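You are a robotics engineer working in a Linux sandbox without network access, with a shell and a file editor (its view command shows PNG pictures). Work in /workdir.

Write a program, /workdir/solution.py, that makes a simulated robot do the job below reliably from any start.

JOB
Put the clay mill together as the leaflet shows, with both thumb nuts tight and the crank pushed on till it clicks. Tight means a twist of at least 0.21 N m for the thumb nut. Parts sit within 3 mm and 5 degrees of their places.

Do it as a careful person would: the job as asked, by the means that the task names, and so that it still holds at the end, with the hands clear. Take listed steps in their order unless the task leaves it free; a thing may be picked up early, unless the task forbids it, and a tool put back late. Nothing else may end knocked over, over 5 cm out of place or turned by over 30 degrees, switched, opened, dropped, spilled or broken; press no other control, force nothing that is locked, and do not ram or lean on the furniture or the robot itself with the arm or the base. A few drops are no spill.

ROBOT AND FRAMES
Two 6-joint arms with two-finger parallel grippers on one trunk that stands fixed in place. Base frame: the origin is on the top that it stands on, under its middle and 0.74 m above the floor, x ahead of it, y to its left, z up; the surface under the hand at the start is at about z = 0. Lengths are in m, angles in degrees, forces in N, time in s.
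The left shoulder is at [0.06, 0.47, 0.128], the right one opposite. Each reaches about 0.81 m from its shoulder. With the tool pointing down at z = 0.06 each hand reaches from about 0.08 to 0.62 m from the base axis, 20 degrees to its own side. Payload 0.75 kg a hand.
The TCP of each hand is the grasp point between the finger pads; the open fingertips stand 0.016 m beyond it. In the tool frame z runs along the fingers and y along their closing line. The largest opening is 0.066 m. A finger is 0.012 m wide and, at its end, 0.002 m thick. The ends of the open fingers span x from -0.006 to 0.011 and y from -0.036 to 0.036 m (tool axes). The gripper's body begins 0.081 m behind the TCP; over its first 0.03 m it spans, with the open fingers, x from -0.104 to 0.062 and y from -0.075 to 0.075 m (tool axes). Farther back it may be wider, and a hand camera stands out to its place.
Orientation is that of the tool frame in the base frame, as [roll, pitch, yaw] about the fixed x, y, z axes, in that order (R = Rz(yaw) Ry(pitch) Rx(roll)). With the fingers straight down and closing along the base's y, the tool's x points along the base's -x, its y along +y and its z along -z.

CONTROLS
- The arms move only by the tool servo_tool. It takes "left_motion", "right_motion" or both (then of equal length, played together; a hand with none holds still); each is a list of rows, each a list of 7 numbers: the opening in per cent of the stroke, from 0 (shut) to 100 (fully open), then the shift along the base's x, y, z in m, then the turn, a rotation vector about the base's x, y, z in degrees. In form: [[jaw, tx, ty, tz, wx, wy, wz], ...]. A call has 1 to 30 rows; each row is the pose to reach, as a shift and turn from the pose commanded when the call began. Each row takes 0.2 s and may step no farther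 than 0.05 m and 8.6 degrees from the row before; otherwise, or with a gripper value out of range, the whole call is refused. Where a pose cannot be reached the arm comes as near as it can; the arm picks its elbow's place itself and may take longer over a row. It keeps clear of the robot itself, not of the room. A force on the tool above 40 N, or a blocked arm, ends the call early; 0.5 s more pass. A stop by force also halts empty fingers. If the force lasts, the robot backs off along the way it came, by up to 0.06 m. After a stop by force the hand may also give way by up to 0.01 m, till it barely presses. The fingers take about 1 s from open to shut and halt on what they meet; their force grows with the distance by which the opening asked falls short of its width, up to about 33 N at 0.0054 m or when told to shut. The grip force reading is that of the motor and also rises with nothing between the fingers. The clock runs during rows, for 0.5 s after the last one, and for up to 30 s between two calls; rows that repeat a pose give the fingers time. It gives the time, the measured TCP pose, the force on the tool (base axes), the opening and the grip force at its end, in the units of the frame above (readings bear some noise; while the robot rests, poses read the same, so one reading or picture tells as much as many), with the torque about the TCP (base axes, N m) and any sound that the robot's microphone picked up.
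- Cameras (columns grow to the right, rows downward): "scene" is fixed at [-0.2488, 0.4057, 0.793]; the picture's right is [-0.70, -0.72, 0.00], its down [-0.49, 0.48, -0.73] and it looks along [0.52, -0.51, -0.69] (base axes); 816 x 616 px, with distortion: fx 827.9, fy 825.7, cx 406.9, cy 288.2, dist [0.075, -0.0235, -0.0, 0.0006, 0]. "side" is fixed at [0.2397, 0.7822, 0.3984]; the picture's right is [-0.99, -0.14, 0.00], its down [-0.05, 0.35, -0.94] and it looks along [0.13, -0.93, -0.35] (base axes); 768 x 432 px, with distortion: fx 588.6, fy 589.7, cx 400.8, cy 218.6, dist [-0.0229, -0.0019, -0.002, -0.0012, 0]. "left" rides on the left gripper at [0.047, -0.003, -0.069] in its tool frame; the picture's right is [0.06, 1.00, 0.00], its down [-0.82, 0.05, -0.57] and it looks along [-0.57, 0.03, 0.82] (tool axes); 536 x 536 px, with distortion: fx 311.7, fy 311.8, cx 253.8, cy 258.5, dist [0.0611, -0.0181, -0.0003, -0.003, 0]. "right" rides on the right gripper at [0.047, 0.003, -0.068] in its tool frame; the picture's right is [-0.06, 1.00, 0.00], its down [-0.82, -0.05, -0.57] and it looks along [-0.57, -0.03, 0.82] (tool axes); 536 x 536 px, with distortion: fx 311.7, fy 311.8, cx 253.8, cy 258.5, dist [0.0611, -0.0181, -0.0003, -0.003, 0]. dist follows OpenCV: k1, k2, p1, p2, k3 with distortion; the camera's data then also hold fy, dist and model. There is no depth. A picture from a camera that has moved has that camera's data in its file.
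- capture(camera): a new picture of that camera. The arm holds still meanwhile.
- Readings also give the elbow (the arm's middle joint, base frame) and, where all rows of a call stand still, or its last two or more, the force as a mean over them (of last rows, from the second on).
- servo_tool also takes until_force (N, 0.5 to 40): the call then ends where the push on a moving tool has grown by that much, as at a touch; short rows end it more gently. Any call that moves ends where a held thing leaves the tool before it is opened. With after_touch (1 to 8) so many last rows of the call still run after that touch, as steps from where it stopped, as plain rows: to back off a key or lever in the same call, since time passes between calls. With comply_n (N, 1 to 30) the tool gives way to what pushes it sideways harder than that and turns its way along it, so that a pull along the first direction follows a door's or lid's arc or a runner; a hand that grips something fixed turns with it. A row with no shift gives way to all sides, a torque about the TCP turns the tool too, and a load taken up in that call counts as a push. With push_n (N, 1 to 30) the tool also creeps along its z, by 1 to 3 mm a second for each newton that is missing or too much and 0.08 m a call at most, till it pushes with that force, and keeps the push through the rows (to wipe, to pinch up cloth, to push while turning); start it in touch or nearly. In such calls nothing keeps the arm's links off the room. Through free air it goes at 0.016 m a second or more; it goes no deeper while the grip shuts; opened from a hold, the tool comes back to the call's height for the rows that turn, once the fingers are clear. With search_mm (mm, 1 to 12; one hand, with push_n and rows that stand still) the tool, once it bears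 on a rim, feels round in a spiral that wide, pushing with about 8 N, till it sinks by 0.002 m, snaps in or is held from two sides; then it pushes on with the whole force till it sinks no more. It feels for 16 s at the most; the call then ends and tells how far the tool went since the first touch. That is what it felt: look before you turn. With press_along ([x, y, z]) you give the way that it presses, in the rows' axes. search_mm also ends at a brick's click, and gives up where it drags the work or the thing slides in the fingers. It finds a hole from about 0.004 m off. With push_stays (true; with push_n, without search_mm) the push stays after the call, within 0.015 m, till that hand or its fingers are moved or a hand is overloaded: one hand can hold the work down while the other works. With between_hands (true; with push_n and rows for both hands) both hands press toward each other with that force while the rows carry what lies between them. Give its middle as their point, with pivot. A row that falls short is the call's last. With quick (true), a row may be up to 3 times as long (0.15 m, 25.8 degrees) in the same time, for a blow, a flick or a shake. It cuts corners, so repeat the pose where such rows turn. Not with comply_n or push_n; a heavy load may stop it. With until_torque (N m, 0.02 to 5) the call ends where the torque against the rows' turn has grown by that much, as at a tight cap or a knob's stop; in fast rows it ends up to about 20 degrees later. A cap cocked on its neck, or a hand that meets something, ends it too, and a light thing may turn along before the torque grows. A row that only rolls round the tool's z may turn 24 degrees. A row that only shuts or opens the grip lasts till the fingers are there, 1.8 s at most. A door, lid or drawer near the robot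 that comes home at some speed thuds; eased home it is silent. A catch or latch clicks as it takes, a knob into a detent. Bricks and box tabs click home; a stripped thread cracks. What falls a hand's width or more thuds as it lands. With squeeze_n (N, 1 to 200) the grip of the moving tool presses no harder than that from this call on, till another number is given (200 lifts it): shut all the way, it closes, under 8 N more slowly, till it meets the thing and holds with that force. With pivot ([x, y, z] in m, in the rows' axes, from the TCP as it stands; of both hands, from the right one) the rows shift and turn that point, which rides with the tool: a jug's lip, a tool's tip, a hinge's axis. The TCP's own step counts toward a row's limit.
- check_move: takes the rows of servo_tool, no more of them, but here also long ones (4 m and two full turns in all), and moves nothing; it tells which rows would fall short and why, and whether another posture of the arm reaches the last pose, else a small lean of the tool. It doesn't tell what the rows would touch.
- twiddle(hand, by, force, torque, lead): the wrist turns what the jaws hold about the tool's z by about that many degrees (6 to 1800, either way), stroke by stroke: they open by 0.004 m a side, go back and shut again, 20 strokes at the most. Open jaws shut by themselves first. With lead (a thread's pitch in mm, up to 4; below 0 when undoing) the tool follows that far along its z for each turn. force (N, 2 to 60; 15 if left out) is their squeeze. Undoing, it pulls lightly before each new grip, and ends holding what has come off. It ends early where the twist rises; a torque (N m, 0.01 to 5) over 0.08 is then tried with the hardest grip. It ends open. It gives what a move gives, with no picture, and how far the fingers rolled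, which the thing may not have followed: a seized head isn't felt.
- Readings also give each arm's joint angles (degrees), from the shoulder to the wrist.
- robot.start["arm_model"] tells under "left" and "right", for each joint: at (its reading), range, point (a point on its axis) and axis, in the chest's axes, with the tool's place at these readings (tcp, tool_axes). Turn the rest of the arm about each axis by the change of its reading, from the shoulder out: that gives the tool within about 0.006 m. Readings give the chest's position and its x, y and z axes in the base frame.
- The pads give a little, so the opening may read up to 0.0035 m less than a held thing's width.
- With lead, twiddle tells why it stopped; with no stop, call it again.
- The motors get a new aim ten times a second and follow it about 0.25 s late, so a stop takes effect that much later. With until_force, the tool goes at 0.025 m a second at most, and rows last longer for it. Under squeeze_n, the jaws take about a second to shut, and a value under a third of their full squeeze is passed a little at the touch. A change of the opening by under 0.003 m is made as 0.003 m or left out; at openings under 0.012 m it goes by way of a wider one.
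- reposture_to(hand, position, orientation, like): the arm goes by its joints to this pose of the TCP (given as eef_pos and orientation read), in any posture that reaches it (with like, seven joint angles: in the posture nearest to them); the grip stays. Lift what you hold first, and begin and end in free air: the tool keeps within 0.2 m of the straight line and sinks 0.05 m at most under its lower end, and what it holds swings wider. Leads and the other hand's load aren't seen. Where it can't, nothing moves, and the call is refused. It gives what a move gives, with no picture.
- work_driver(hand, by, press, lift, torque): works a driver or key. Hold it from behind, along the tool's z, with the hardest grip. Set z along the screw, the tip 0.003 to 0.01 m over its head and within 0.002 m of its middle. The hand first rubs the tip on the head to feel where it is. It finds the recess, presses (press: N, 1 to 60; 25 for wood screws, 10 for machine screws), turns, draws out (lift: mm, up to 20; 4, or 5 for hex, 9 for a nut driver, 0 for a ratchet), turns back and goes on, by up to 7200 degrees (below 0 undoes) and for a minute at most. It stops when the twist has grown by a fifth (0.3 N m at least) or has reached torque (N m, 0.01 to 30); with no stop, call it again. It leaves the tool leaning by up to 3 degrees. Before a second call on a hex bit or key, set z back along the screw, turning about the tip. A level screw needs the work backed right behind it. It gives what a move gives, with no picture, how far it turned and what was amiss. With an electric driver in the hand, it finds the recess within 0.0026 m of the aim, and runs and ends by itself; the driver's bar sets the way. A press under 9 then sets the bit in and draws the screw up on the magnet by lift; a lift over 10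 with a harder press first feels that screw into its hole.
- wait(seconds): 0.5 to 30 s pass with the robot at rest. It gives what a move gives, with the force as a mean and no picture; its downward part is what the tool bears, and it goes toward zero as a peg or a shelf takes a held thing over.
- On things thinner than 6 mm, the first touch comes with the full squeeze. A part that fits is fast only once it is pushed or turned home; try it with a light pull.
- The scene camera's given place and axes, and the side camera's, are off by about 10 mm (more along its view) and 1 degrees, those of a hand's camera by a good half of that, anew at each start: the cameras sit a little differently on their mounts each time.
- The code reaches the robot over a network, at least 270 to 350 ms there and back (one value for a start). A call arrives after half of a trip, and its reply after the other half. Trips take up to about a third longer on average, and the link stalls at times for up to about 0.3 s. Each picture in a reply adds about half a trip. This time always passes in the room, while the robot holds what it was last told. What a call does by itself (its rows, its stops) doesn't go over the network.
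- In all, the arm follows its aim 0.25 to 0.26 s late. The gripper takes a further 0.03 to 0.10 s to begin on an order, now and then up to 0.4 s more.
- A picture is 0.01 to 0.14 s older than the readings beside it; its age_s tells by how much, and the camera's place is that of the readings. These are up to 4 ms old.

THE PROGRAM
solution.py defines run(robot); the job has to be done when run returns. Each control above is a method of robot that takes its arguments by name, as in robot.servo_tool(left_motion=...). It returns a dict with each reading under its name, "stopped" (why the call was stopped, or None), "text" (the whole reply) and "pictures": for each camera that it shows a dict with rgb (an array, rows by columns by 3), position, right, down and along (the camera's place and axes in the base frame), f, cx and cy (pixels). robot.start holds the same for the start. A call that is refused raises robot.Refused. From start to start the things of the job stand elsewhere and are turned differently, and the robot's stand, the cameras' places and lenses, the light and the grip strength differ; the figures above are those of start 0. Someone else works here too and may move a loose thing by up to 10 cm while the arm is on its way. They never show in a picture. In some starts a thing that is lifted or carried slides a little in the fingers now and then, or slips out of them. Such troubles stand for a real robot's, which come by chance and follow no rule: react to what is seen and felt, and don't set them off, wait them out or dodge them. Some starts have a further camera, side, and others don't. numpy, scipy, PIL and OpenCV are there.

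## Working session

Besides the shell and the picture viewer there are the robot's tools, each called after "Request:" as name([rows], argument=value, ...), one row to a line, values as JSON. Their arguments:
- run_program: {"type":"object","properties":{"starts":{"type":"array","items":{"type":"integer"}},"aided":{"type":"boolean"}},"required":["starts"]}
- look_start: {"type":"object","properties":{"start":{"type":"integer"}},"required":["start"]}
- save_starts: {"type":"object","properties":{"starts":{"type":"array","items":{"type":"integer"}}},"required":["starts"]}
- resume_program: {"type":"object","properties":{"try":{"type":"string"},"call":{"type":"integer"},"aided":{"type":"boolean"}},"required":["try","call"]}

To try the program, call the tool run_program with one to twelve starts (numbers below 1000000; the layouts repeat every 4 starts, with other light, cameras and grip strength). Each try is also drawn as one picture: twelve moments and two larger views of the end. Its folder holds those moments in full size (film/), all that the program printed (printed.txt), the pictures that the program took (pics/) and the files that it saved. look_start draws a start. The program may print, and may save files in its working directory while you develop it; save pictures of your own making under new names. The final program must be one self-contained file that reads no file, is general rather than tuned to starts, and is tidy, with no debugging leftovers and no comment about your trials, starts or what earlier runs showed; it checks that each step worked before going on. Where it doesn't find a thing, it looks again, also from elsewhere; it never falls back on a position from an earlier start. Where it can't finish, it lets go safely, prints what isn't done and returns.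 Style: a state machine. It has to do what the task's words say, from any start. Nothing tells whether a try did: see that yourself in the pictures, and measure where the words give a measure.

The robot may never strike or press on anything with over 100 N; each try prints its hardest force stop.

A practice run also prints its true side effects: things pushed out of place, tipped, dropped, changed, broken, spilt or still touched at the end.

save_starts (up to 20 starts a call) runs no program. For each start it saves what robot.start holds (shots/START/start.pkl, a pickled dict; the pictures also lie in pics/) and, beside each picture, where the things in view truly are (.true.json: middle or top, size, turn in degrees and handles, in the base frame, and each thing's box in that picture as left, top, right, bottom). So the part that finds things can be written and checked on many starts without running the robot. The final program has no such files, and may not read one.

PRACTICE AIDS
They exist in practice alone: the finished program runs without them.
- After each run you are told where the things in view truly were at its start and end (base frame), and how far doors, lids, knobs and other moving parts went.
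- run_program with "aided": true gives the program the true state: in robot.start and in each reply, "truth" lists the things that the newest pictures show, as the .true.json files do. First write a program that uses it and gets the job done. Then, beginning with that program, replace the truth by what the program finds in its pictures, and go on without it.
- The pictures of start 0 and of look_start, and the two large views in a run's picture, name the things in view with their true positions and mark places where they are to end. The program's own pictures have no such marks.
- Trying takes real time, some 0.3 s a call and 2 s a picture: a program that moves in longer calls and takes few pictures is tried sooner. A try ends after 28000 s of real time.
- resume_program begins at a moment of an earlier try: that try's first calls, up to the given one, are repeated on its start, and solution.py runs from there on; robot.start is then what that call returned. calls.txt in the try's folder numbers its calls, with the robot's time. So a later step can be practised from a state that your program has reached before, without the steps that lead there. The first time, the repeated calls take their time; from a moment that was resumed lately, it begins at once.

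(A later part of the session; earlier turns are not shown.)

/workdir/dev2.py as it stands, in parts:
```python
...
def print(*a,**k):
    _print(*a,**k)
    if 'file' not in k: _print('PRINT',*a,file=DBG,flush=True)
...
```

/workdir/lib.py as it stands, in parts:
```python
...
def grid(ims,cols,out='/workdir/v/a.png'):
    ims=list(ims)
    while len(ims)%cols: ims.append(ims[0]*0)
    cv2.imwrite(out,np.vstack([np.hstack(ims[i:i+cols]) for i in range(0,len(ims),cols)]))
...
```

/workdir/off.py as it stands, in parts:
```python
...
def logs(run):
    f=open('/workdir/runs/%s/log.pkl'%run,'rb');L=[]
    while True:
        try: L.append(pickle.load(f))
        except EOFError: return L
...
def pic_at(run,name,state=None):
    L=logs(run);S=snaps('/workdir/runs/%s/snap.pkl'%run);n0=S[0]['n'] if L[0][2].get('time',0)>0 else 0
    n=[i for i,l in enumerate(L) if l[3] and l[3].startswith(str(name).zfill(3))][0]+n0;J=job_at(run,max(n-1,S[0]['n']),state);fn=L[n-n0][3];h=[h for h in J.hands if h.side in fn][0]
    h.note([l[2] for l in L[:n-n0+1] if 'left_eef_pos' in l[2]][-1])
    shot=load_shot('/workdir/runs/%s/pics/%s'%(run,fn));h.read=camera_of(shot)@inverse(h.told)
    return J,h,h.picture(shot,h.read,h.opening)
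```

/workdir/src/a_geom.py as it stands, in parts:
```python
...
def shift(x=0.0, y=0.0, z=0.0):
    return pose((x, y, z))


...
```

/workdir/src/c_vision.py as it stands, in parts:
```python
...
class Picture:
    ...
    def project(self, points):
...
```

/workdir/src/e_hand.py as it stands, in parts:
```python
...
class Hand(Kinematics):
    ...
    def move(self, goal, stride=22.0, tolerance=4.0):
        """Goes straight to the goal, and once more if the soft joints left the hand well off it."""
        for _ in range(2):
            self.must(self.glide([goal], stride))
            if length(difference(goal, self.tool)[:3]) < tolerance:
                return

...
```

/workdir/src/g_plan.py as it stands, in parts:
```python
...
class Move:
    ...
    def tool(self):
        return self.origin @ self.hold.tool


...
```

```bash
cd /workdir && cat src/e_hand.py dev2.py off.py lib.py ed.py
```

```text
class Setback(Exception):
    """A step didn't work out; the job goes on from a safe state."""


class Hand(Kinematics):
    """One arm with its gripper and camera. All poses going in and out are true poses."""

    def __init__(self, robot, side):
        super().__init__(robot.start, side)
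        self.robot, self.side, self.told = robot, side, self.mount
        self.wood = table_colour([robot.start["pictures"][side]])
        self.sign = 1 if side == "left" else -1
        self.jaw, self.clicked = 100.0, False
        self.note(robot.start)

    def note(self, reply):
        self.reply = reply
        self.read = reading_of(reply, self.side)
        self.opening = reply[self.side + "_gripper_width"] * 1000
        self.force = np.array(reply[self.side + "_contact_force"], float)
        self.twist = reply[self.side + "_wrist_torque"][2]
        self.clicked |= any(sound in str(reply.get("heard")) for sound in ("snap", "click"))
        return reply

    @property
    def tool(self):
        return self.true(self.read)

    def call(self, control, **arguments):
        try:
            return self.note(getattr(self.robot, control)(**arguments))
        except self.robot.Refused as refusal:
            raise Setback(f"{control} was refused: {refusal}")

    def rest(self, seconds=0.5):
        return self.call("wait", seconds=seconds)

    def rows(self, readings, base):
        steps = [difference(reading, base) for reading in readings]
        return {self.side + "_motion": [[self.jaw, *map(float, step[:3] / 1000), *map(float, step[3:])] for step in steps]}

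    def play(self, tools, **options):
        """Runs through the poses, one a row, as steps from where the hand stands. False if it was cut short."""
        base, readings = self.read, [self.reading(tool) for tool in tools]
        while readings:
            count = next((k for k, reading in enumerate(readings[:30]) if length(difference(reading, base)[3:]) > 150), 30)
            batch, readings = readings[:count], readings[count:]
            reply = self.call("servo_tool", **self.rows(batch, base), **options)
            if reply["stopped"] or "out of reach" in reply["text"]:
                return False
            base = batch[-1]
        return True

    def must(self, played):
        if not played:
            raise Setback(f"the {self.side} arm stopped on its way: {self.reply['stopped'] or 'out of reach'}")

    def can_follow(self, waypoints):
        """Asks the robot whether it can go through these poses."""
        tools = [tool for a, b in zip([self.tool] + waypoints, waypoints) for tool in between(a, b, 150, 45)]
        try:
            reply = self.robot.check_move(**self.rows([self.reading(tool) for tool in tools], self.read))
        except self.robot.Refused:
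            return False
        return self.side + " hand would fall short" not in reply

    def glide(self, waypoints, stride=22.0, swing=6.0, **options):
        """Straight legs through the waypoints, easing off at each."""
        tools = []
        for start, end in zip([self.tool] + waypoints, waypoints):
            leg = between(start, end, stride, swing)
            slow_start = between(start, leg[0], stride / 2, swing / 2)
            slow_end = between(leg[-2], end, stride / 2, swing / 2) if len(leg) > 1 else []
            tools += slow_start + leg[1:-1] + slow_end + [end]
        return self.play(tools + [tools[-1]], **options)

    def move(self, goal, stride=22.0, tolerance=4.0):
        """Goes straight to the goal, and once more if the soft joints left the hand well off it."""
        for _ in range(2):
            self.must(self.glide([goal], stride))
            if length(difference(goal, self.tool)[:3]) < tolerance:
                return

    def is_at(self, goal, tolerance, slack, up=UP):
        """Whether the hand is at the goal: within the tolerance across the way up, within the slack along it."""
        miss = difference(goal, self.tool)
        along = miss[:3] @ up
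        return length(miss[:3] - along * up) < tolerance and abs(along) < slack and length(miss[3:]) < 0.2 + tolerance

    def settle(self, goal, tolerance, slack, up=UP, tries=4):
        """Brings the hand onto the goal. Small, dying circles keep the joints' friction from holding it short."""
        for attempt in range(tries):
            patience = 1 + 0.25 * attempt
            if self.is_at(goal, patience * tolerance, patience * slack, up):
                return
            lead = between(self.tool, goal, 6, 3)[:-1]
            self.must(self.play(lead + wobble(goal, np.linspace(3.5, 0.3, 14), up) + [goal] * 2))

    def grip(self, opening, **options):
        """Opens or shuts the fingers to this width without moving the arm."""
        self.jaw = float(np.clip(100 * opening / WIDEST, 0, 100))
        return self.play([self.tool] * 3, **options)

    def shot(self):
        shot = self.robot.capture(camera=self.side)["pictures"][self.side]
        self.read = camera_of(shot) @ inverse(self.told)
        return shot

    def picture(self, shot, reading, opening):
        tool = self.true(reading)
        return Picture(shot, self.wood, tool @ self.mount, fingers_at(tool, opening))

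    def look(self):
        return self.picture(self.shot(), self.read, self.opening)


def wobble(centre, radii, up=UP):
    """Poses that circle the centre at right angles to the way up, a quarter turn a row."""
    first = unit(np.cross(up, (0.3, 0.9, 0.1) if abs(up[1]) < 0.7 else (0, 0, 1)))
    ways = (first, np.cross(up, first), -first, -np.cross(up, first))
    return [shift(*(radius * ways[k % 4])) @ centre for k, radius in enumerate(radii)]


def clearance(points, obstacles, limit):
    """How near the points come to the table or to any of the (shape, pose) obstacles, up to the limit."""
    middle = points.mean(0)
    reach = np.linalg.norm(points - middle, axis=1).max()
    for shape, place in obstacles:
        if length(apply(place, shape.middle) - middle) < reach + shape.reach + limit:
            limit = shape.gap(apply(inverse(place), points), limit)
    return limit


def at_height(hand, tool, height):
    """Waypoints that take the tool up to the height, drawn toward the shoulder where it is out of reach."""
    ways, inward = [], unit((hand.shoulder - tool[:3, 3]) * (1, 1, 0))
    while tool[2, 3] < height - 0.5:
        higher = shift(z=min(10, height - tool[2, 3])) @ tool
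        if not hand.reaches(higher, 2):
            ways.append(tool)
            higher = next((shift(*(k * inward)) @ higher for k in range(4, 60, 4)
                           if hand.reaches(shift(*(k * inward)) @ higher, 2)), None)
            if higher is None:
                return None
        tool = higher
    return ways[:1] + [tool]


def route(hand, goal, points, obstacles, margin=14.0):
    """Waypoints up, across and down to the goal that keep the hand's points clear; None if there are none."""
    start = hand.tool
    leaving, arriving = (clearance(apply(tool, points), obstacles, 5) - 1.5 for tool in (start, goal))
    for height in np.arange(min(start[2, 3], goal[2, 3]), 330, 20):
        rise, fall = at_height(hand, start, height), at_height(hand, goal, height)
        if rise is None or fall is None:
            return None
        for ways in crossings(hand, rise[-1], fall[-1]):
            waypoints = [start] + rise + ways + fall[::-1] + [goal]
            margins = [leaving] * len(rise) + [margin] * (len(ways) + 1) + [arriving] * len(fall)
            if all(leg_is_clear(hand, waypoints[k], waypoints[k + 1], points, obstacles, least, k < len(rise))
                   for k, least in enumerate(margins)):
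                return [b for a, b in zip(waypoints, waypoints[1:]) if length(difference(b, a)) > 0.5] or [goal]
    return None


def crossings(hand, start, end):
    """Ways from start to end: straight, as the joints turn (the wrist's range may ask for it), or bowed away from the trunk."""
    first, last = hand.joints(start), hand.joints(end)
    yield []
    for bow in (0, 60, 120):
        yield [shift(x=bow) @ forward(hand.shoulder + hand.errors[6:], hand.errors[:6] + first + share * (last - first))
               for share in (1 / 3, 2 / 3)]


def leg_is_clear(hand, start, end, points, obstacles, margin, leaving):
    twist = hand.joints(start)[5]
    for tool in between(start, end, 12, 8):
        last, twist = twist, hand.joints(tool)[5]
        placed = apply(tool, points)
        if (abs(twist - last) > 60 or not (leaving or hand.reaches(tool, -6))
                or min(placed[:, 2].min() + 2, clearance(placed, obstacles, margin + 1)) < margin):
            return False
    return True


import os, pickle, time, functools, traceback
np.set_printoptions(precision=2,suppress=True,linewidth=220)
class Log:
    def __init__(s,r):
        s.r=r;s.start=r.start;s.Refused=r.Refused;s.n=0;s.twists=[];s.fn='';s.t=0;s.f=open('log.pkl','wb')
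        pickle.dump(('start',{},{k:v for k,v in r.start.items() if k!='pictures'},None),s.f)
    def __getattr__(s,name):
        def f(**kw):
            s.n+=1;d=getattr(s.r,name)(**kw);fn=None;s.t=d.get('time',s.t)
            if name=='wait': s.twists.append(max(d['left_wrist_torque'][2],d['right_wrist_torque'][2]))
            if name=='capture': fn=max((x for x in os.listdir('pics') if x.endswith('.png')),key=lambda x:int(x.split('_')[0]))[:-4];s.fn=fn
            pickle.dump((name,kw,{k:v for k,v in d.items() if k!='pictures'},fn),s.f);s.f.flush()
            extra=[l for l in d['text'].split('\n') if not l.startswith(('time','left_','right_','chest','taken')) and 'allow a turn' not in l and 'so far' not in l]
            if name!='check_move' and (extra or d.get('stopped')): say('   !![%d %s]'%(s.n,name),extra or d.get('stopped'))
            if name=='check_move' and 'would fall short' in d['text']: say('   !!check',d['text'][-200:].replace('\n',' '))
            return d
        return f
DBG=open('debug.txt','w')
def say(*a): print(*a,file=DBG,flush=True)
_print=print
def print(*a,**k):
    _print(*a,**k)
    if 'file' not in k: _print('PRINT',*a,file=DBG,flush=True)
def r2(x): return round(float(x),2)
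def wrap(cls,name,after):
    f=getattr(cls,name)
    def g(self,*a,**k):
        t=time.process_time();o=f(self,*a,**k)
        try: after(self,o,time.process_time()-t,*a,**k)
        except Exception: say(traceback.format_exc())
        return o
    setattr(cls,name,g)
def snap(job,state):
    "the job's state in plain data, for resume and offline work"
    mv=job.move;b=job.bench;K=KINDS
    pp=lambda p:(K.index(p.kind),p.place,0,p.score,p.eye)
    d=dict(state=state.name,n=R.n,hands=[(h.errors,h.mount,h.told,h.wood,h.jaw,h.shoulder) for h in job.hands],hand=job.hands.index(job.hand),frame=b.frame,bare=b.bare,rests=b.rests,clicked=job.hand.clicked,
       loose=[pp(p) for p in b.loose],fitted=[LEAFLET.index(s) for s in b.fitted],todo=[LEAFLET.index(s) for s in job.todo],
       plain={k:v for k,v in vars(job).items() if isinstance(v,(np.ndarray,float,int,bool,type(None))) and k not in('move','bench')})
    if mv:
        k=mv.part.kind;d['move']=(job.hands.index(mv.hand),pp(mv.part),b.loose.index(mv.part) if mv.part in b.loose else None,mv.symmetry,(k.holds+k.spare).index(mv.hold),mv.seat and (LEAFLET.index(mv.seat) if mv.seat in LEAFLET else 13),mv.spots,0)
    pickle.dump(d,SNAP);SNAP.flush()
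def restore(job,d):
    K=KINDS
    pp=lambda t:Part(K[t[0]],t[1],t[3],t[4])
    for h,(h.errors,h.mount,h.told,h.wood,h.jaw,h.shoulder) in zip(job.hands,d['hands']): pass
    job.hand=job.hands[d['hand']];b=job.bench=Bench(job.hands,d['frame']);b.bare=d['bare'];b.loose=[pp(t) for t in d['loose']]
    b.fitted=[LEAFLET[i] for i in d['fitted']];job.todo=[LEAFLET[i] for i in d['todo']];vars(job).update(d['plain']);b.rests=d.get('rests',[]);job.hand.clicked=d.get('clicked',False)
    if 'move' in d:
        h,p,i,sym,ho,se,spot,l=d['move'];p=pp(p) if i is None else b.loose[i];k=p.kind
        job.move=Move(job.hands[h],p,sym,(k.holds+k.spare)[ho],FINGER_GAP,0);job.move.seat=None if se is None else LEAFLET[se].ways_in()[ho if se==13 else 0];job.move.spots=spot
    return State[d['state']]
def snaps(path):
    f=open(path,'rb');L=[]
    while True:
        try: L.append(pickle.load(f))
        except EOFError: return L
KINDS=list(dict.fromkeys(s.kind for s in LEAFLET))
def hook(state):
    f=getattr(Job,state.name.lower())
    def g(self):
        if self.bench: snap(self,state)
        say('%s n=%d t=%.0f %s %s'%(state.name,R.n,R.t,self.todo[0].name if self.todo else '',self.hand.side));return f(self)
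    setattr(Job,state.name.lower(),g)
def off(j):
    s=j.move.seat;return difference(inverse(j.sighted)@j.hand.tool@j.held,s.place)
def desc(p): return '%s %s %d %.2f%s'%(p.kind.name[:8],p.middle.round(),yaw_of(p.place),p.score,'' if p.place[2,2]>.9 else ' UP%s'%p.place[2,:3].round())
def instrument():
    for st in State: hook(st)
    wrap(Job,'calibrate',lambda j,o,t,*a:say('  stock %.0fs'%t,j.bench.frame[:2,3],r2(yaw_of(j.bench.frame)),'missing',[k.name for k in j.bench.missing()],'; '.join(map(desc,j.bench.loose))))
    wrap(Job,'examine',lambda j,o,t,p:say('  examine %.0fs'%t,R.fn,desc(p),'->',LAST['lying'] and desc(LAST['lying'])))
    wrap(Job,'choose',lambda j,o,t:o is State.APPROACH and say('  chose %.1fs'%t,j.move.hand.side,j.move.part.middle.round(),'ease',r2(j.move.ease),'lean',r2(np.degrees(np.arccos(-j.move.tool[2,2].clip(-1,1)))),'yaw',round(yaw_of(j.move.tool@DOWN)),'w',j.move.hold.width,'spot',[(x[:2,3].round(),x[2,:3].round(1)) for x in j.move.spots[:1]]))
    wrap(Job,'approach',lambda j,o,t:say('  again',R.fn,o.name,j.move.part.middle,r2(yaw_of(j.move.part.place)),'score',LAST.get('score')))
    wrap(Job,'last_look',lambda j,o,t:say('  there',R.fn,j.move.part.middle,r2(yaw_of(j.move.part.place)),'support',LAST.get('seek')))
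    wrap(Job,'check_hold',lambda j,o,t,*a:say('  hold',R.fn,r2(o.support),r2(o.shown),'open',r2(j.hand.opening),difference(j.held,inverse(j.move.hold.tool))))
    wrap(Job,'sight_frame',lambda j,o,t,*a:say('  sight',r2(o.support),r2(o.shown),'frame',difference(j.sighted@j.move.seat.place,j.bench.frame@j.move.seat.place),*(() if j.held is None else ('off',off(j)))))
    wrap(Job,'line_up',lambda j,o,t,x:say('  lined',x,off(j),j.hand.force))
    wrap(Job,'feed',lambda j,o,t,home,out,idle,goal,*a:say('  feed to',r2(goal),'->',r2(o),'n',R.n,difference(j.hand.tool@j.held,home),'F',j.hand.force-idle))
    wrap(Job,'check_seat',lambda j,o,t,*a:say('  seat',R.fn,o[0],r2(o[1].support),r2(o[1].shown)))
    wrap(Job,'roll',lambda j,o,t,a,*b,**k:abs(a)>4 and say('  roll',round(a),o,'j6',r2(j.wrist()),j.held is not None and off(j)[:3],j.hand.force,j.hand.twist,r2(j.hand.opening)))
    wrap(Job,'twist_home',lambda j,o,t:say('  twist',o,R.twists[-16:]))
    wrap(Job,'click',lambda j,o,t:say('  clicked'))
    def keep(name,key,f):
        g=globals()[name]
        def h(*a,**k):
            o=g(*a,**k);LAST[key]=f(o);return o
        globals()[name]=h
    keep('seek','seek',lambda o:r2(o.support));keep('match_part','score',lambda o:o and r2(o.score));keep('best_lying','lying',lambda o:o)
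    go=Job.go
    def dropping(j,goal):
        key=14-len(j.todo)
        if j.held is not None and DROPS.get(key):
            share,tilt=DROPS[key].pop(0);h=j.hand;w=j.way_to(goal);tools=[t for a,b in zip([h.tool]+w,w) for t in between(a,b,22,6)]
            if share>=0:
                h.play(tools[:max(1,int(share*len(tools)))])
                if tilt: h.glide([h.tool@spin(y=tilt)] if h.reaches(h.tool@spin(y=tilt)) else [h.tool@spin(y=-tilt)])
                h.grip(WIDEST);h.grip(0);say('  DEV DROP',h.tool[:3,3]);raise Setback('dev drop')
        return go(j,goal)
    Job.go=dropping
DROPS={}
LAST={}
RESUME=None
def run(robot):
    global R,SNAP
    R=Log(robot);SNAP=open('snap.pkl','wb');instrument()
    try:
        if RESUME:
            d=[d for d in snaps('/workdir/runs/%s/snap.pkl'%RESUME[0]) if d['n']==RESUME[1]][-1];R.n=d['n']
            if 'left' not in R.start.get('pictures',{}) or 'right' not in R.start.get('pictures',{}) or 'arm_model' not in R.start:
                st=pickle.load(open('/workdir/shots/0/start.pkl','rb'));R.start={**st,**{k:v for k,v in R.start.items() if k!='pictures'}}
                if 'left_eef_pos' not in robot.start: R.start.update({k:v for k,v in robot.wait(seconds=0.5).items() if k!='pictures'})
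            job=Job(R);st=restore(job,d)
            (globals().get('experiment') or Job.run)(job,st)
        else: Job(R).run()
    except Exception: print(traceback.format_exc())
    print('calls',R.n,'time',R.t,'cpu',round(time.process_time()))
from lib import *
import os
src=open('/workdir/dev2.py').read()
exec(src[src.index('def restore'):src.index('def hook')])
def logs(run):
    f=open('/workdir/runs/%s/log.pkl'%run,'rb');L=[]
    while True:
        try: L.append(pickle.load(f))
        except EOFError: return L
class Rb: pass
def job_at(run,n,state=None):
    "job restored at the last snapshot up to call n; hands as read at call n"
    L=logs(run);st=pickle.load(open('/workdir/shots/0/start.pkl','rb'));r=Rb();r.start=st;J=Job(r)
    S=snaps('/workdir/runs/%s/snap.pkl'%run);n0=S[0]['n'] if L[0][2].get('time',0)>0 else 0
    d=[d for d in S if d['n']<=n and (state is None or d['state']==state)][-1];restore(J,d)
    last=[l[2] for l in L[:n-n0+1] if 'left_eef_pos' in l[2]][-1]
    for h in J.hands: h.note(last)
    J.L=L;J.run_=run;J.n0=n0
    return J
def pic_at(run,name,state=None):
    L=logs(run);S=snaps('/workdir/runs/%s/snap.pkl'%run);n0=S[0]['n'] if L[0][2].get('time',0)>0 else 0
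    n=[i for i,l in enumerate(L) if l[3] and l[3].startswith(str(name).zfill(3))][0]+n0;J=job_at(run,max(n-1,S[0]['n']),state);fn=L[n-n0][3];h=[h for h in J.hands if h.side in fn][0]
    h.note([l[2] for l in L[:n-n0+1] if 'left_eef_pos' in l[2]][-1])
    shot=load_shot('/workdir/runs/%s/pics/%s'%(run,fn));h.read=camera_of(shot)@inverse(h.told)
    return J,h,h.picture(shot,h.read,h.opening)
import glob,json,pickle,time,sys,os
for f in sorted(glob.glob('/workdir/src/[a-h]_*.py')): exec(compile(open(f).read(),f,'exec'))
np.set_printoptions(precision=2,suppress=True,linewidth=200)
def load_shot(path):
    c=json.load(open(path+'.json'));c['rgb']=cv2.imread(path+'.png')[...,::-1].copy();return c
def load_run(run):
    L=pickle.load(open(run+'/log.pkl','rb'));st=dict(L[0][2]);st['pictures']={s:load_shot(run+'/pics/000_'+s) for s in ('left','right')}
    out=[];last=st
    for name,kw,d,fn in L[1:]:
        if 'left_eef_pos' in d: last=d
        if fn: s=fn[4:];out.append((s,load_shot(run+'/pics/'+fn),last[s+'_gripper_width']*1000,fn,last))
    return st,out
def overlay(pic,items,k=1.5,blockers=()):
    im=cv2.resize(pic.rgb[...,::-1].clip(0,255).astype(np.uint8),None,fx=k,fy=k,interpolation=cv2.INTER_CUBIC)
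    for sh,T in items:
        e=Edges(pic,sh,T,blockers)
        for p,c in zip(e.pixels,e.outer):
            cv2.circle(im,(int((p[0]*k+(k-1)/2)*16),int((p[1]*k+(k-1)/2)*16)),12,(0,255,255) if c else (255,0,255),-1,cv2.LINE_AA,4)
    return cv2.rotate(im,cv2.ROTATE_180)
def grid(ims,cols,out='/workdir/v/a.png'):
    ims=list(ims)
    while len(ims)%cols: ims.append(ims[0]*0)
    cv2.imwrite(out,np.vstack([np.hstack(ims[i:i+cols]) for i in range(0,len(ims),cols)]))
SH={'brass bearing':bearing_shape('brass',22,False,True),'middle bearing':bearing_shape('white',38,True,True),'top bearing':bearing_shape('orange',32,True,False),'bridge bar':bar_shape(),'thumb nut':nut_shape(),'drive roller':roller_shape('steel',True),'top roller':roller_shape('white',False),'feed guide':guide_shape(),'crank':crank_shape()}
def true_pose(t):
    n=t['name'];c=np.array(t['centre'])*1000;y=t['yaw']
    if 'roller' in n or n=='crank':
        if n=='top roller': y=wrapped(y,180)
        R=spin(z=y)
    else: R=spin(z=y+90)
    return shift(*c)@R@shift(*-SH[n].middle)
def truths(run):
    L=pickle.load(open(run+'/log.pkl','rb'));out=[]
    for l in L:
        for t in l[2].get('truth',[]):
            if t['name'] in SH and not any(n==t['name'] and length(T[:2,3]-true_pose(t)[:2,3])<5 for n,T in out): out.append((t['name'],true_pose(t)))
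    return out
def pictures008(run):
    E,M,F,wood,told=pickle.load(open('/workdir/t1.pkl','rb'))[run];st,shots=load_run(run);K={s:Kinematics(st,s) for s in ('left','right')}
    for i,s in enumerate(K): K[s].errors=E[i];K[s].mount=M[i]
    for x in shots:
        s=x[0];T=K[s].true(camera_of(x[1])@inverse(told[s]));p=Picture(x[1],wood[s],T@K[s].mount,fingers_at(T,x[2]));p.name=x[3];p.frame=F
        yield p
def sub(f,a,b):
    f='/workdir/src/'+f if '/' not in f else f
    s=open(f).read(); assert s.count(a)==1,(f,a,s.count(a)); open(f,'w').write(s.replace(a,b))
```

```bash
cd /workdir && ls runs/022_start34 && grep -n "thumb nut\|DEV\|PRINT" runs/022_start34/debug.txt | head -80; cat runs/022_start34/printed.txt | tail -30
```

```text
calls.txt
debug.txt
film
film.png
log.pkl
pics
printed.txt
snap.pkl
solution.py
12:  DEV DROP [120.47 112.87  89.34]
13:PRINT Setback at brass bearing (right), in SET_DOWN: dev drop
287:CHOOSE n=742 t=1780 thumb nut (right) left
289:APPROACH n=743 t=1780 thumb nut (right) left
291:GRASP n=750 t=1798 thumb nut (right) left
294:SET_DOWN n=759 t=1818 thumb nut (right) left
295:  DEV DROP [260.18 213.93 100.59]
296:PRINT Setback at thumb nut (right), in SET_DOWN: dev drop
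297:RECOVER n=763 t=1827 thumb nut (right) left
298:SURVEY n=765 t=1830 thumb nut (right) left
310:CHOOSE n=798 t=1874 thumb nut (right) left
312:APPROACH n=799 t=1874 thumb nut (right) left
314:GRASP n=802 t=1885 thumb nut (right) left
317:SET_DOWN n=811 t=1905 thumb nut (right) left
320:CHOOSE n=828 t=1950 thumb nut (right) left
322:APPROACH n=832 t=1959 thumb nut (right) right
324:GRASP n=838 t=1972 thumb nut (right) right
327:CARRY n=848 t=1997 thumb nut (right) right
330:INSERT n=855 t=2015 thumb nut (right) right
367:PRINT Setback at thumb nut (right), in INSERT: it doesn't go into its seat
368:RECOVER n=975 t=2351 thumb nut (right) right
369:SET_DOWN n=978 t=2356 thumb nut (right) right
378:CHOOSE n=1008 t=2423 thumb nut (right) right
381:APPROACH n=1010 t=2423 thumb nut (right) right
383:GRASP n=1021 t=2447 thumb nut (right) right
386:CARRY n=1032 t=2476 thumb nut (right) right
389:INSERT n=1039 t=2492 thumb nut (right) right
426:PRINT Setback at thumb nut (right), in INSERT: it doesn't go into its seat
427:RECOVER n=1159 t=2830 thumb nut (right) right
428:SET_DOWN n=1162 t=2834 thumb nut (right) right
439:CHOOSE n=1188 t=2883 thumb nut (right) right
441:APPROACH n=1189 t=2883 thumb nut (right) right
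443:GRASP n=1200 t=2908 thumb nut (right) right
446:CARRY n=1212 t=2938 thumb nut (right) right
449:INSERT n=1219 t=2956 thumb nut (right) right
486:PRINT Setback at thumb nut (right), in INSERT: it doesn't go into its seat
487:RECOVER n=1350 t=3332 thumb nut (right) right
488:SET_DOWN n=1353 t=3336 thumb nut (right) right
494:CHOOSE n=1373 t=3376 thumb nut (right) right
500:APPROACH n=1378 t=3376 thumb nut (right) right
502:GRASP n=1382 t=3386 thumb nut (right) right
505:CARRY n=1393 t=3414 thumb nut (right) right
508:INSERT n=1400 t=3429 thumb nut (right) right
545:PRINT Setback at thumb nut (right), in INSERT: it doesn't go into its seat
546:RECOVER n=1512 t=3740 thumb nut (right) right
547:SET_DOWN n=1515 t=3745 thumb nut (right) right
550:CHOOSE n=1534 t=3795 thumb nut (right) right
552:APPROACH n=1535 t=3795 thumb nut (right) right
554:GRASP n=1539 t=3800 thumb nut (right) right
557:CARRY n=1550 t=3826 thumb nut (right) right
560:INSERT n=1558 t=3845 thumb nut (right) right
597:PRINT Setback at thumb nut (right), in INSERT: it doesn't go into its seat
598:RECOVER n=1680 t=4189 thumb nut (right) right
599:SET_DOWN n=1683 t=4193 thumb nut (right) right
608:PRINT Setback at thumb nut (right), in SET_DOWN: something is in the way of putting it down
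609:RECOVER n=1704 t=4234 thumb nut (right) right
610:SET_DOWN n=1706 t=4238 thumb nut (right) right
613:CHOOSE n=1721 t=4278 thumb nut (right) right
615:APPROACH n=1722 t=4278 thumb nut (right) right
617:GRASP n=1733 t=4303 thumb nut (right) right
620:CARRY n=1745 t=4333 thumb nut (right) right
623:INSERT n=1751 t=4350 thumb nut (right) right
660:PRINT Setback at thumb nut (right), in INSERT: it doesn't go into its seat
661:RECOVER n=1880 t=4716 thumb nut (right) right
662:SET_DOWN n=1883 t=4720 thumb nut (right) right
671:CHOOSE n=1907 t=4764 thumb nut (right) right
676:APPROACH n=1911 t=4764 thumb nut (right) right
678:GRASP n=1921 t=4788 thumb nut (right) right
681:CARRY n=1931 t=4813 thumb nut (right) right
684:INSERT n=1942 t=4835 thumb nut (right) right
721:PRINT Setback at thumb nut (right), in INSERT: it doesn't go into its seat
722:RECOVER n=2066 t=5186 thumb nut (right) right
723:SET_DOWN n=2069 t=5190 thumb nut (right) right
734:CHOOSE n=2092 t=5229 thumb nut (right) right
736:APPROACH n=2093 t=5229 thumb nut (right) right
738:GRASP n=2103 t=5250 thumb nut (right) right
741:CARRY n=2114 t=5278 thumb nut (right) right
744:INSERT n=2121 t=5295 thumb nut (right) right
781:PRINT Setback at thumb nut (right), in INSERT: it doesn't go into its seat
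782:RECOVER n=2245 t=5638 thumb nut (right) right
Setback at brass bearing (right), in SET_DOWN: dev drop
Setback at thumb nut (right), in SET_DOWN: dev drop
Setback at thumb nut (right), in INSERT: it doesn't go into its seat
Setback at thumb nut (right), in INSERT: it doesn't go into its seat
Setback at thumb nut (right), in INSERT: it doesn't go into its seat
Setback at thumb nut (right), in INSERT: it doesn't go into its seat
Setback at thumb nut (right), in INSERT: it doesn't go into its seat
Setback at thumb nut (right), in SET_DOWN: something is in the way of putting it down
Setback at thumb nut (right), in INSERT: it doesn't go into its seat
Setback at thumb nut (right), in INSERT: it doesn't go into its seat
Setback at thumb nut (right), in INSERT: it doesn't go into its seat
Setback at thumb nut (right), in INSERT: it doesn't go into its seat
Not done: thumb nut (right), thumb nut (left), feed guide, crank
calls 2919 time 7536.3 cpu 221
```

```bash
cd /workdir && sed -n 287,372p runs/022_start34/debug.txt; cat > n1.py <<'E'
from off import *
import sys
L=logs(sys.argv[1]);last={}
for i,l in enumerate(L):
    for t in l[2].get('truth',[]):
        if 'nut' in t['name']:
            s=json.dumps(t)
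            key=(t['name'],tuple(np.round(np.array(t['centre'])*1000)))
            if key not in last:
                last[key]=1;print(i,l[3],{k:v for k,v in t.items() if k not in('box',)})
E
python n1.py 022_start34 | head -30
```

```text
CHOOSE n=742 t=1780 thumb nut (right) left
  chose 3.1s left [363. 369.   7.] ease 15.95 lean 0.0 yaw -15 w 28 spot [(array([140.,  40.]), array([0., 0., 1.]))]
APPROACH n=743 t=1780 thumb nut (right) left
  again 812_left GRASP [362.78 367.97   7.  ] -3.23 score 0.8
GRASP n=750 t=1798 thumb nut (right) left
  there 814_left [362.91 367.65   7.  ] -2.68 support 0.85
  hold 822_left 0.77 0.76 open 26.2 [-1.23  0.39  1.22  0.73  1.92  0.14]
SET_DOWN n=759 t=1818 thumb nut (right) left
  DEV DROP [260.18 213.93 100.59]
PRINT Setback at thumb nut (right), in SET_DOWN: dev drop
RECOVER n=763 t=1827 thumb nut (right) left
SURVEY n=765 t=1830 thumb nut (right) left
   !!check left hand would fall short: row 5, 6 (row 5: joint 6 at its end (1 is at the shoulder); short by 0.001 m and 102.0 degrees; another posture of the arm reaches the last pose)
   !!check left hand would fall short: row 5, 6 (row 5: joint 6 at its end (1 is at the shoulder); short by 0.004 m and 91.0 degrees; another posture of the arm reaches the last pose)
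   !!check left hand would fall short: row 5, 6 (row 5: joint 6 at its end (1 is at the shoulder); short by 0.004 m and 101.0 degrees; another posture of the arm reaches the last pose)
   !!check left hand would fall short: row 5, 6 (row 5: joint 6 at its end (1 is at the shoulder); short by 0.005 m and 89.0 degrees; another posture of the arm reaches the last pose)
   !!check left hand would fall short: row 5, 6 (row 5: joint 6 at its end (1 is at the shoulder); short by 0.002 m and 104.0 degrees; another posture of the arm reaches the last pose)
   !!check left hand would fall short: row 5, 6 (row 5: joint 6 at its end (1 is at the shoulder); short by 0.002 m and 92.0 degrees; another posture of the arm reaches the last pose)
   !!check left hand would fall short: row 5, 6 (row 5: joint 6 at its end (1 is at the shoulder); short by 0.003 m and 103.0 degrees; another posture of the arm reaches the last pose)
   !!check left hand would fall short: row 5, 6 (row 5: joint 6 at its end (1 is at the shoulder); short by 0.003 m and 92.0 degrees; another posture of the arm reaches the last pose)
   !!check left hand would fall short: row 5, 6 (row 5: joint 6 at its end (1 is at the shoulder); short by 0.006 m and 101.0 degrees; another posture of the arm reaches the last pose)
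   !!check left hand would fall short: row 5, 6 (row 5: joint 6 at its end (1 is at the shoulder); short by 0.005 m and 90.0 degrees; another posture of the arm reaches the last pose)
  examine 2s 861_left thumb nu [317. 222.   7.] 0 0.96 -> thumb nu [317. 221.   7.] 3 0.82
CHOOSE n=798 t=1874 thumb nut (right) left
  chose 3.7s left [317. 221.   7.] ease 15.96 lean 0.0 yaw -41 w 28 spot [(array([140.,  40.]), array([0., 0., 1.]))]
APPROACH n=799 t=1874 thumb nut (right) left
  again 865_left GRASP [316.85 221.95   7.  ] 10.83 score 0.84
GRASP n=802 t=1885 thumb nut (right) left
  there 867_left [316.59 221.71   7.  ] 10.57 support 0.84
  hold 875_left 0.76 0.8 open 26.9 [-1.37  0.23  0.42  0.23  2.08 -0.23]
SET_DOWN n=811 t=1905 thumb nut (right) left
  hold 881_left 0.84 0.81 open 26.9 [-0.77  0.24 -0.18  0.62  2.93 -0.23]
  feed to -1.0 -> 1.75 n 824 [ 0.51 -2.06  1.75 -0.45  0.03 -0.53] F [-0.6 -2.7  5.1]
CHOOSE n=828 t=1950 thumb nut (right) left
  chose 0.3s right [140.  40.   7.] ease 36.44 lean 0.0 yaw 119 w 28 spot []
APPROACH n=832 t=1959 thumb nut (right) right
  again 902_right GRASP [140.61  43.59   7.  ] -37.7 score 0.69
GRASP n=838 t=1972 thumb nut (right) right
  there 904_right [140.22  43.79   7.  ] -37.82 support 0.73
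  hold 912_right 0.71 0.84 open 26.9 [ 0.48  0.08 -2.91 -0.08 -0.18  0.07]
CARRY n=848 t=1997 thumb nut (right) right
  hold 919_right 0.71 0.83 open 26.9 [   0.22   -0.03   -2.5    -0.31    0.24 -136.94]
  sight 0.93 0.15 frame [-0.01  0.89  0.79  0.16 -0.06  0.14] off [ 0.1   0.35 28.98  0.71 -0.59 -0.19]
INSERT n=855 t=2015 thumb nut (right) right
  hold 921_right 0.67 0.83 open 26.9 [   0.42   -0.11   -2.78   -0.83    0.64 -136.94]
  sight 0.94 0.13 frame [-0.35  0.76  0.82  0.17 -0.05  0.12] off [-1.22 -0.88 21.96  0.88 -0.51 -0.1 ]
  lined [0. 0. 0.] [-0.44 -0.16 12.89 -0.17  0.15  0.21] [-1.1 -2.5 -0.5]
  feed to 6.1 -> 2.49 n 862 [ 0.21 -0.37  2.49 -0.3   0.16  0.21] F [1.5 3.2 1.2]
  roll 320 True j6 159.53 [ 0.31 -0.81 -0.56] [1.7 3.  4.1] 0.08 26.9
  roll -320 True j6 -159.98 [ 0.51  1.72 10.72] [3.4 6.  0.3] 0.02 26.2
  hold 940_right 0.7 0.81 open 26.2 [   0.61   -0.09   -2.9    -0.38    1.05 -136.94]
  sight 0.94 0.14 frame [-0.13  0.82  0.53  0.18 -0.01  0.15] off [-0.13  1.02 15.45 -0.62  0.97  0.24]
  lined [0. 0. 0.] [-0.55  0.06 15.81  0.4  -0.2  -0.28] [-0.1  0.7 -0.3]
  feed to 6.1 -> 6.05 n 880 [-0.42 -0.28  6.05  0.47 -0.41 -0.18] F [ 0.1 -0.5  0.2]
  roll 319 True j6 158.65 [ 0.38 -0.73 -0.09] [2.8 3.9 1.3] -0.01 26.2
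  roll -319 True j6 -159.45 [ 0.34  1.51 11.77] [2.6 5.4 0.6] 0.02 26.2
  hold 959_right 0.7 0.81 open 26.2 [   0.74    0.02   -0.75    0.28    1.08 -136.95]
  sight 0.94 0.14 frame [-0.21  0.77  0.75  0.2  -0.04  0.14] off [-0.25  0.7  11.72 -0.51  0.66  0.12]
  lined [1.98 1.98 0.  ] [ 2.79  1.01 13.5   0.1  -0.02  0.13] [-0.4 -0.4  1. ]
  feed to 6.1 -> 8.59 n 900 [ 0.59  0.5   8.59  0.45 -0.1   0.3 ] F [1.6 2.7 3.3]
  roll 320 True j6 158.9 [ 0.47 -0.31 -0.23] [0.2 0.6 2.1] -0.01 26.2
  roll -319 True j6 -159.01 [ 2.47  3.78 10.45] [ 2.6  5.3 -0.1] -0.02 26.2
  hold 980_right 0.76 0.8 open 26.2 [   0.49   -0.01   -0.44    0.79    1.02 -136.95]
  sight 0.94 0.15 frame [ 0.01  0.99  0.83  0.22 -0.01  0.11] off [ 2.91  3.79 18.1  -0.61  0.51 -0.11]
  lined [-1.98 -1.98  0.  ] [-1.65 -2.5  14.88  0.32 -0.02  0.1 ] [0.4 0.1 0.3]
  feed to 6.1 -> 3.2 n 921 [ 1.43  0.34  3.2   0.66 -0.23  0.23] F [1.2 1.6 1.4]
  roll 319 True j6 159.21 [ 0.01 -1.54 -0.94] [2.3 4.7 5.4] 0.05 26.2
  roll -320 True j6 -158.92 [-1.68 -0.57  9.4 ] [2.8 6.2 1.6] 0.02 26.2
  hold 1001_right 0.74 0.79 open 26.2 [   0.4    -0.07   -0.46    1.42    1.1  -136.95]
  sight 0.93 0.12 frame [-0.06  1.07  0.94  0.14 -0.04  0.16] off [-1.84 -1.37 14.18 -0.67  0.6   0.23]
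  lined [-1.98  1.98  0.  ] [-2.67  1.64 13.14  0.21  0.13  0.16] [1.3 0.3 0.1]
  feed to 6.1 -> 7.99 n 941 [-0.91  0.41  7.99  0.68 -0.24  0.35] F [-0.5  1.   6.8]
  roll 319 True j6 158.97 [ 0.43 -1.24 -0.95] [1.6 1.4 3.4] 0.03 26.2
  roll -319 True j6 -158.88 [-1.45  3.72  9.9 ] [2.3 4.  0.6] -0.01 26.2
  hold 1022_right 0.74 0.79 open 26.2 [   0.3    -0.06   -0.36    1.89    1.07 -136.95]
  sight 0.93 0.14 frame [-0.08  0.71  0.53  0.19 -0.02  0.15] off [-1.31  4.14 18.26 -0.61  0.2   0.68]
  lined [ 1.98 -1.98  0.  ] [ 1.5  -1.28 13.96  0.4  -0.15 -0.48] [-0.4  0.6 -0.3]
  feed to 6.1 -> 8.29 n 962 [-0.25  0.78  8.29  0.74 -0.37 -0.3 ] F [ 0.2 -1.7  3.4]
  roll 319 True j6 158.24 [ 0.44 -0.87 -0.74] [1.6 3.6 1. ] 0.02 26.2
  roll -319 True j6 -158.64 [ 2.14 -0.23 11.07] [ 3.4  5.4 -0.3] -0.02 26.2
PRINT Setback at thumb nut (right), in INSERT: it doesn't go into its seat
RECOVER n=975 t=2351 thumb nut (right) right
SET_DOWN n=978 t=2356 thumb nut (right) right
   !!check right hand would fall short: row 6, 7, 8, 9 (row 6: joint 6 at its end (1 is at the shoulder); short by 0.01 m and 122.0 degrees; another posture of the arm reaches the last pose)
   !!check right hand would fall short: row 7, 8, 9, 10, 11, 12 (row 7: joint 6 at its end (1 is at the shoulder); short by 0.004 m and 133.0 degrees; another posture of the arm reaches the last pose)
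   !!check right hand would fall short: row 7, 8, 9, 10, 11, 12 (row 7: joint 6 at its end (1 is at the shoulder); short by 0.006 m and 132.0 degrees; another posture of the arm reaches the last pose)
0 None {'name': 'thumb nut', 'centre': [0.46, 0.203, 0.007], 'size': [0.028, 0.028, 0.014], 'yaw': -88.0, 'tilt': 0, 'foot_top_z': [0.0, 0.014]}
0 None {'name': 'thumb nut', 'centre': [0.362, 0.369, 0.007], 'size': [0.028, 0.028, 0.014], 'yaw': -123.0, 'tilt': 0, 'foot_top_z': [0.0, 0.014]}
61 None {'name': 'minute hand', 'centre': [0.446, 0.48, 0.006], 'size': [0.016, 0.077, 0.012], 'yaw': -90.0, 'tilt': 0, 'foot_top_z': [0.0, 0.013]}
756 None {'name': 'thumb nut', 'centre': [0.363, 0.37, 0.007], 'size': [0.028, 0.028, 0.014], 'yaw': -123.0, 'tilt': 0, 'foot_top_z': [0.0, 0.014]}
757 None {'name': 'thumb nut', 'centre': [0.361, 0.37, 0.056], 'size': [0.028, 0.028, 0.014], 'yaw': -122.0, 'tilt': 1, 'foot_top_z': [0.048, 0.063]}
758 None {'name': 'thumb nut', 'centre': [0.362, 0.369, 0.062], 'size': [0.028, 0.028, 0.014], 'yaw': -123.0, 'tilt': 0, 'foot_top_z': [0.055, 0.069]}
760 None {'name': 'thumb nut', 'centre': [0.363, 0.369, 0.063], 'size': [0.028, 0.028, 0.014], 'yaw': -123.0, 'tilt': 0, 'foot_top_z': [0.056, 0.07]}
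761 None {'name': 'thumb nut', 'centre': [0.258, 0.217, 0.087], 'size': [0.028, 0.028, 0.014], 'yaw': -129.0, 'tilt': 2, 'foot_top_z': [0.079, 0.095]}
762 None {'name': 'thumb nut', 'centre': [0.317, 0.223, 0.007], 'size': [0.028, 0.028, 0.014], 'yaw': -38.0, 'tilt': 180, 'foot_top_z': [0.0, 0.014]}
808 None {'name': 'thumb nut', 'centre': [0.317, 0.224, 0.007], 'size': [0.028, 0.028, 0.014], 'yaw': -38.0, 'tilt': 180, 'foot_top_z': [0.0, 0.014]}
809 None {'name': 'thumb nut', 'centre': [0.315, 0.226, 0.055], 'size': [0.028, 0.028, 0.014], 'yaw': -38.0, 'tilt': 179, 'foot_top_z': [0.048, 0.062]}
810 None {'name': 'thumb nut', 'centre': [0.317, 0.224, 0.062], 'size': [0.028, 0.028, 0.014], 'yaw': -38.0, 'tilt': 180, 'foot_top_z': [0.054, 0.069]}
813 None {'name': 'thumb nut', 'centre': [0.319, 0.222, 0.141], 'size': [0.028, 0.028, 0.014], 'yaw': -38.0, 'tilt': 180, 'foot_top_z': [0.134, 0.148]}
814 None {'name': 'thumb nut', 'centre': [0.14, 0.041, 0.146], 'size': [0.028, 0.028, 0.014], 'yaw': -34.0, 'tilt': 176, 'foot_top_z': [0.138, 0.154]}
815 None {'name': 'thumb nut', 'centre': [0.138, 0.04, 0.142], 'size': [0.028, 0.028, 0.014], 'yaw': -34.0, 'tilt': 177, 'foot_top_z': [0.135, 0.15]}
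816 None {'name': 'thumb nut', 'centre': [0.139, 0.042, 0.062], 'size': [0.028, 0.028, 0.014], 'yaw': -34.0, 'tilt': 178, 'foot_top_z': [0.054, 0.07]}
818 None {'name': 'thumb nut', 'centre': [0.142, 0.043, 0.013], 'size': [0.028, 0.028, 0.014], 'yaw': -34.0, 'tilt': 177, 'foot_top_z': [0.005, 0.021]}
819 None {'name': 'thumb nut', 'centre': [0.139, 0.044, 0.01], 'size': [0.028, 0.028, 0.014], 'yaw': -34.0, 'tilt': 177, 'foot_top_z': [0.002, 0.018]}
820 None {'name': 'thumb nut', 'centre': [0.14, 0.043, 0.012], 'size': [0.028, 0.028, 0.014], 'yaw': -34.0, 'tilt': 177, 'foot_top_z': [0.004, 0.02]}
821 None {'name': 'thumb nut', 'centre': [0.141, 0.042, 0.01], 'size': [0.028, 0.028, 0.014], 'yaw': -34.0, 'tilt': 177, 'foot_top_z': [0.002, 0.018]}
822 None {'name': 'thumb nut', 'centre': [0.14, 0.042, 0.008], 'size': [0.028, 0.028, 0.014], 'yaw': -34.0, 'tilt': 177, 'foot_top_z': [0.0, 0.015]}
823 None {'name': 'thumb nut', 'centre': [0.14, 0.041, 0.007], 'size': [0.028, 0.028, 0.014], 'yaw': -35.0, 'tilt': 178, 'foot_top_z': [0.0, 0.015]}
824 None {'name': 'thumb nut', 'centre': [0.141, 0.041, 0.007], 'size': [0.028, 0.028, 0.014], 'yaw': -34.0, 'tilt': 178, 'foot_top_z': [0.0, 0.015]}
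825 None {'name': 'thumb nut', 'centre': [0.14, 0.042, 0.007], 'size': [0.028, 0.028, 0.014], 'yaw': -34.0, 'tilt': 179, 'foot_top_z': [0.0, 0.015]}
845 None {'name': 'thumb nut', 'centre': [0.14, 0.043, 0.007], 'size': [0.028, 0.028, 0.014], 'yaw': -34.0, 'tilt': 180, 'foot_top_z': [0.0, 0.014]}
846 None {'name': 'thumb nut', 'centre': [0.141, 0.039, 0.047], 'size': [0.028, 0.028, 0.014], 'yaw': -35.0, 'tilt': 178, 'foot_top_z': [0.039, 0.054]}
847 None {'name': 'thumb nut', 'centre': [0.142, 0.044, 0.064], 'size': [0.028, 0.028, 0.014], 'yaw': -34.0, 'tilt': 180, 'foot_top_z': [0.057, 0.071]}
849 None {'name': 'thumb nut', 'centre': [0.141, 0.05, 0.219], 'size': [0.028, 0.028, 0.014], 'yaw': -35.0, 'tilt': 178, 'foot_top_z': [0.211, 0.226]}
850 None {'name': 'thumb nut', 'centre': [0.142, 0.046, 0.193], 'size': [0.028, 0.028, 0.014], 'yaw': -34.0, 'tilt': 179, 'foot_top_z': [0.186, 0.2]}
851 None {'name': 'thumb nut', 'centre': [0.256, -0.09, 0.212], 'size': [0.028, 0.028, 0.014], 'yaw': 76.0, 'tilt': 176, 'foot_top_z': [0.203, 0.22]}Traceback (most recent call last):
  File "/workdir/n1.py", line 10, in <module>
    last[key]=1;print(i,l[3],{k:v for k,v in t.items() if k not in('box',)})
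                ~~~~~^^^^^^^^^^^^^^^^^^^^^^^^^^^^^^^^^^^^^^^^^^^^^^^^^^^^^^^
BrokenPipeError: [Errno 32] Broken pipe
```

```bash
cd /workdir && cat > n2.py <<'E'
from off import *
ims=[]
for n in sys.argv[2:]:
    J,h,p=pic_at(sys.argv[1],n)
    c=(J.hand.tool@J.held if J.held is not None else J.move.part.place)@shift(z=7)
    u,v=p.project(c[None,:3,3])[0].astype(int)
    raw=cv2.imread(glob.glob('/workdir/runs/%s/pics/%s_*.png'%(sys.argv[1],n))[0])
    raw=cv2.copyMakeBorder(raw,100,100,100,100,0)[v+20:v+180,u+20:u+180]
    raw=(255*(raw/255.)**0.55).astype(np.uint8)
    ims.append(cv2.rotate(cv2.resize(raw,None,fx=3,fy=3,interpolation=cv2.INTER_CUBIC),cv2.ROTATE_180))
grid(ims,3)
E
python n2.py 022_start34 812 814 822 865 867 875
```

```text
(no output)
```

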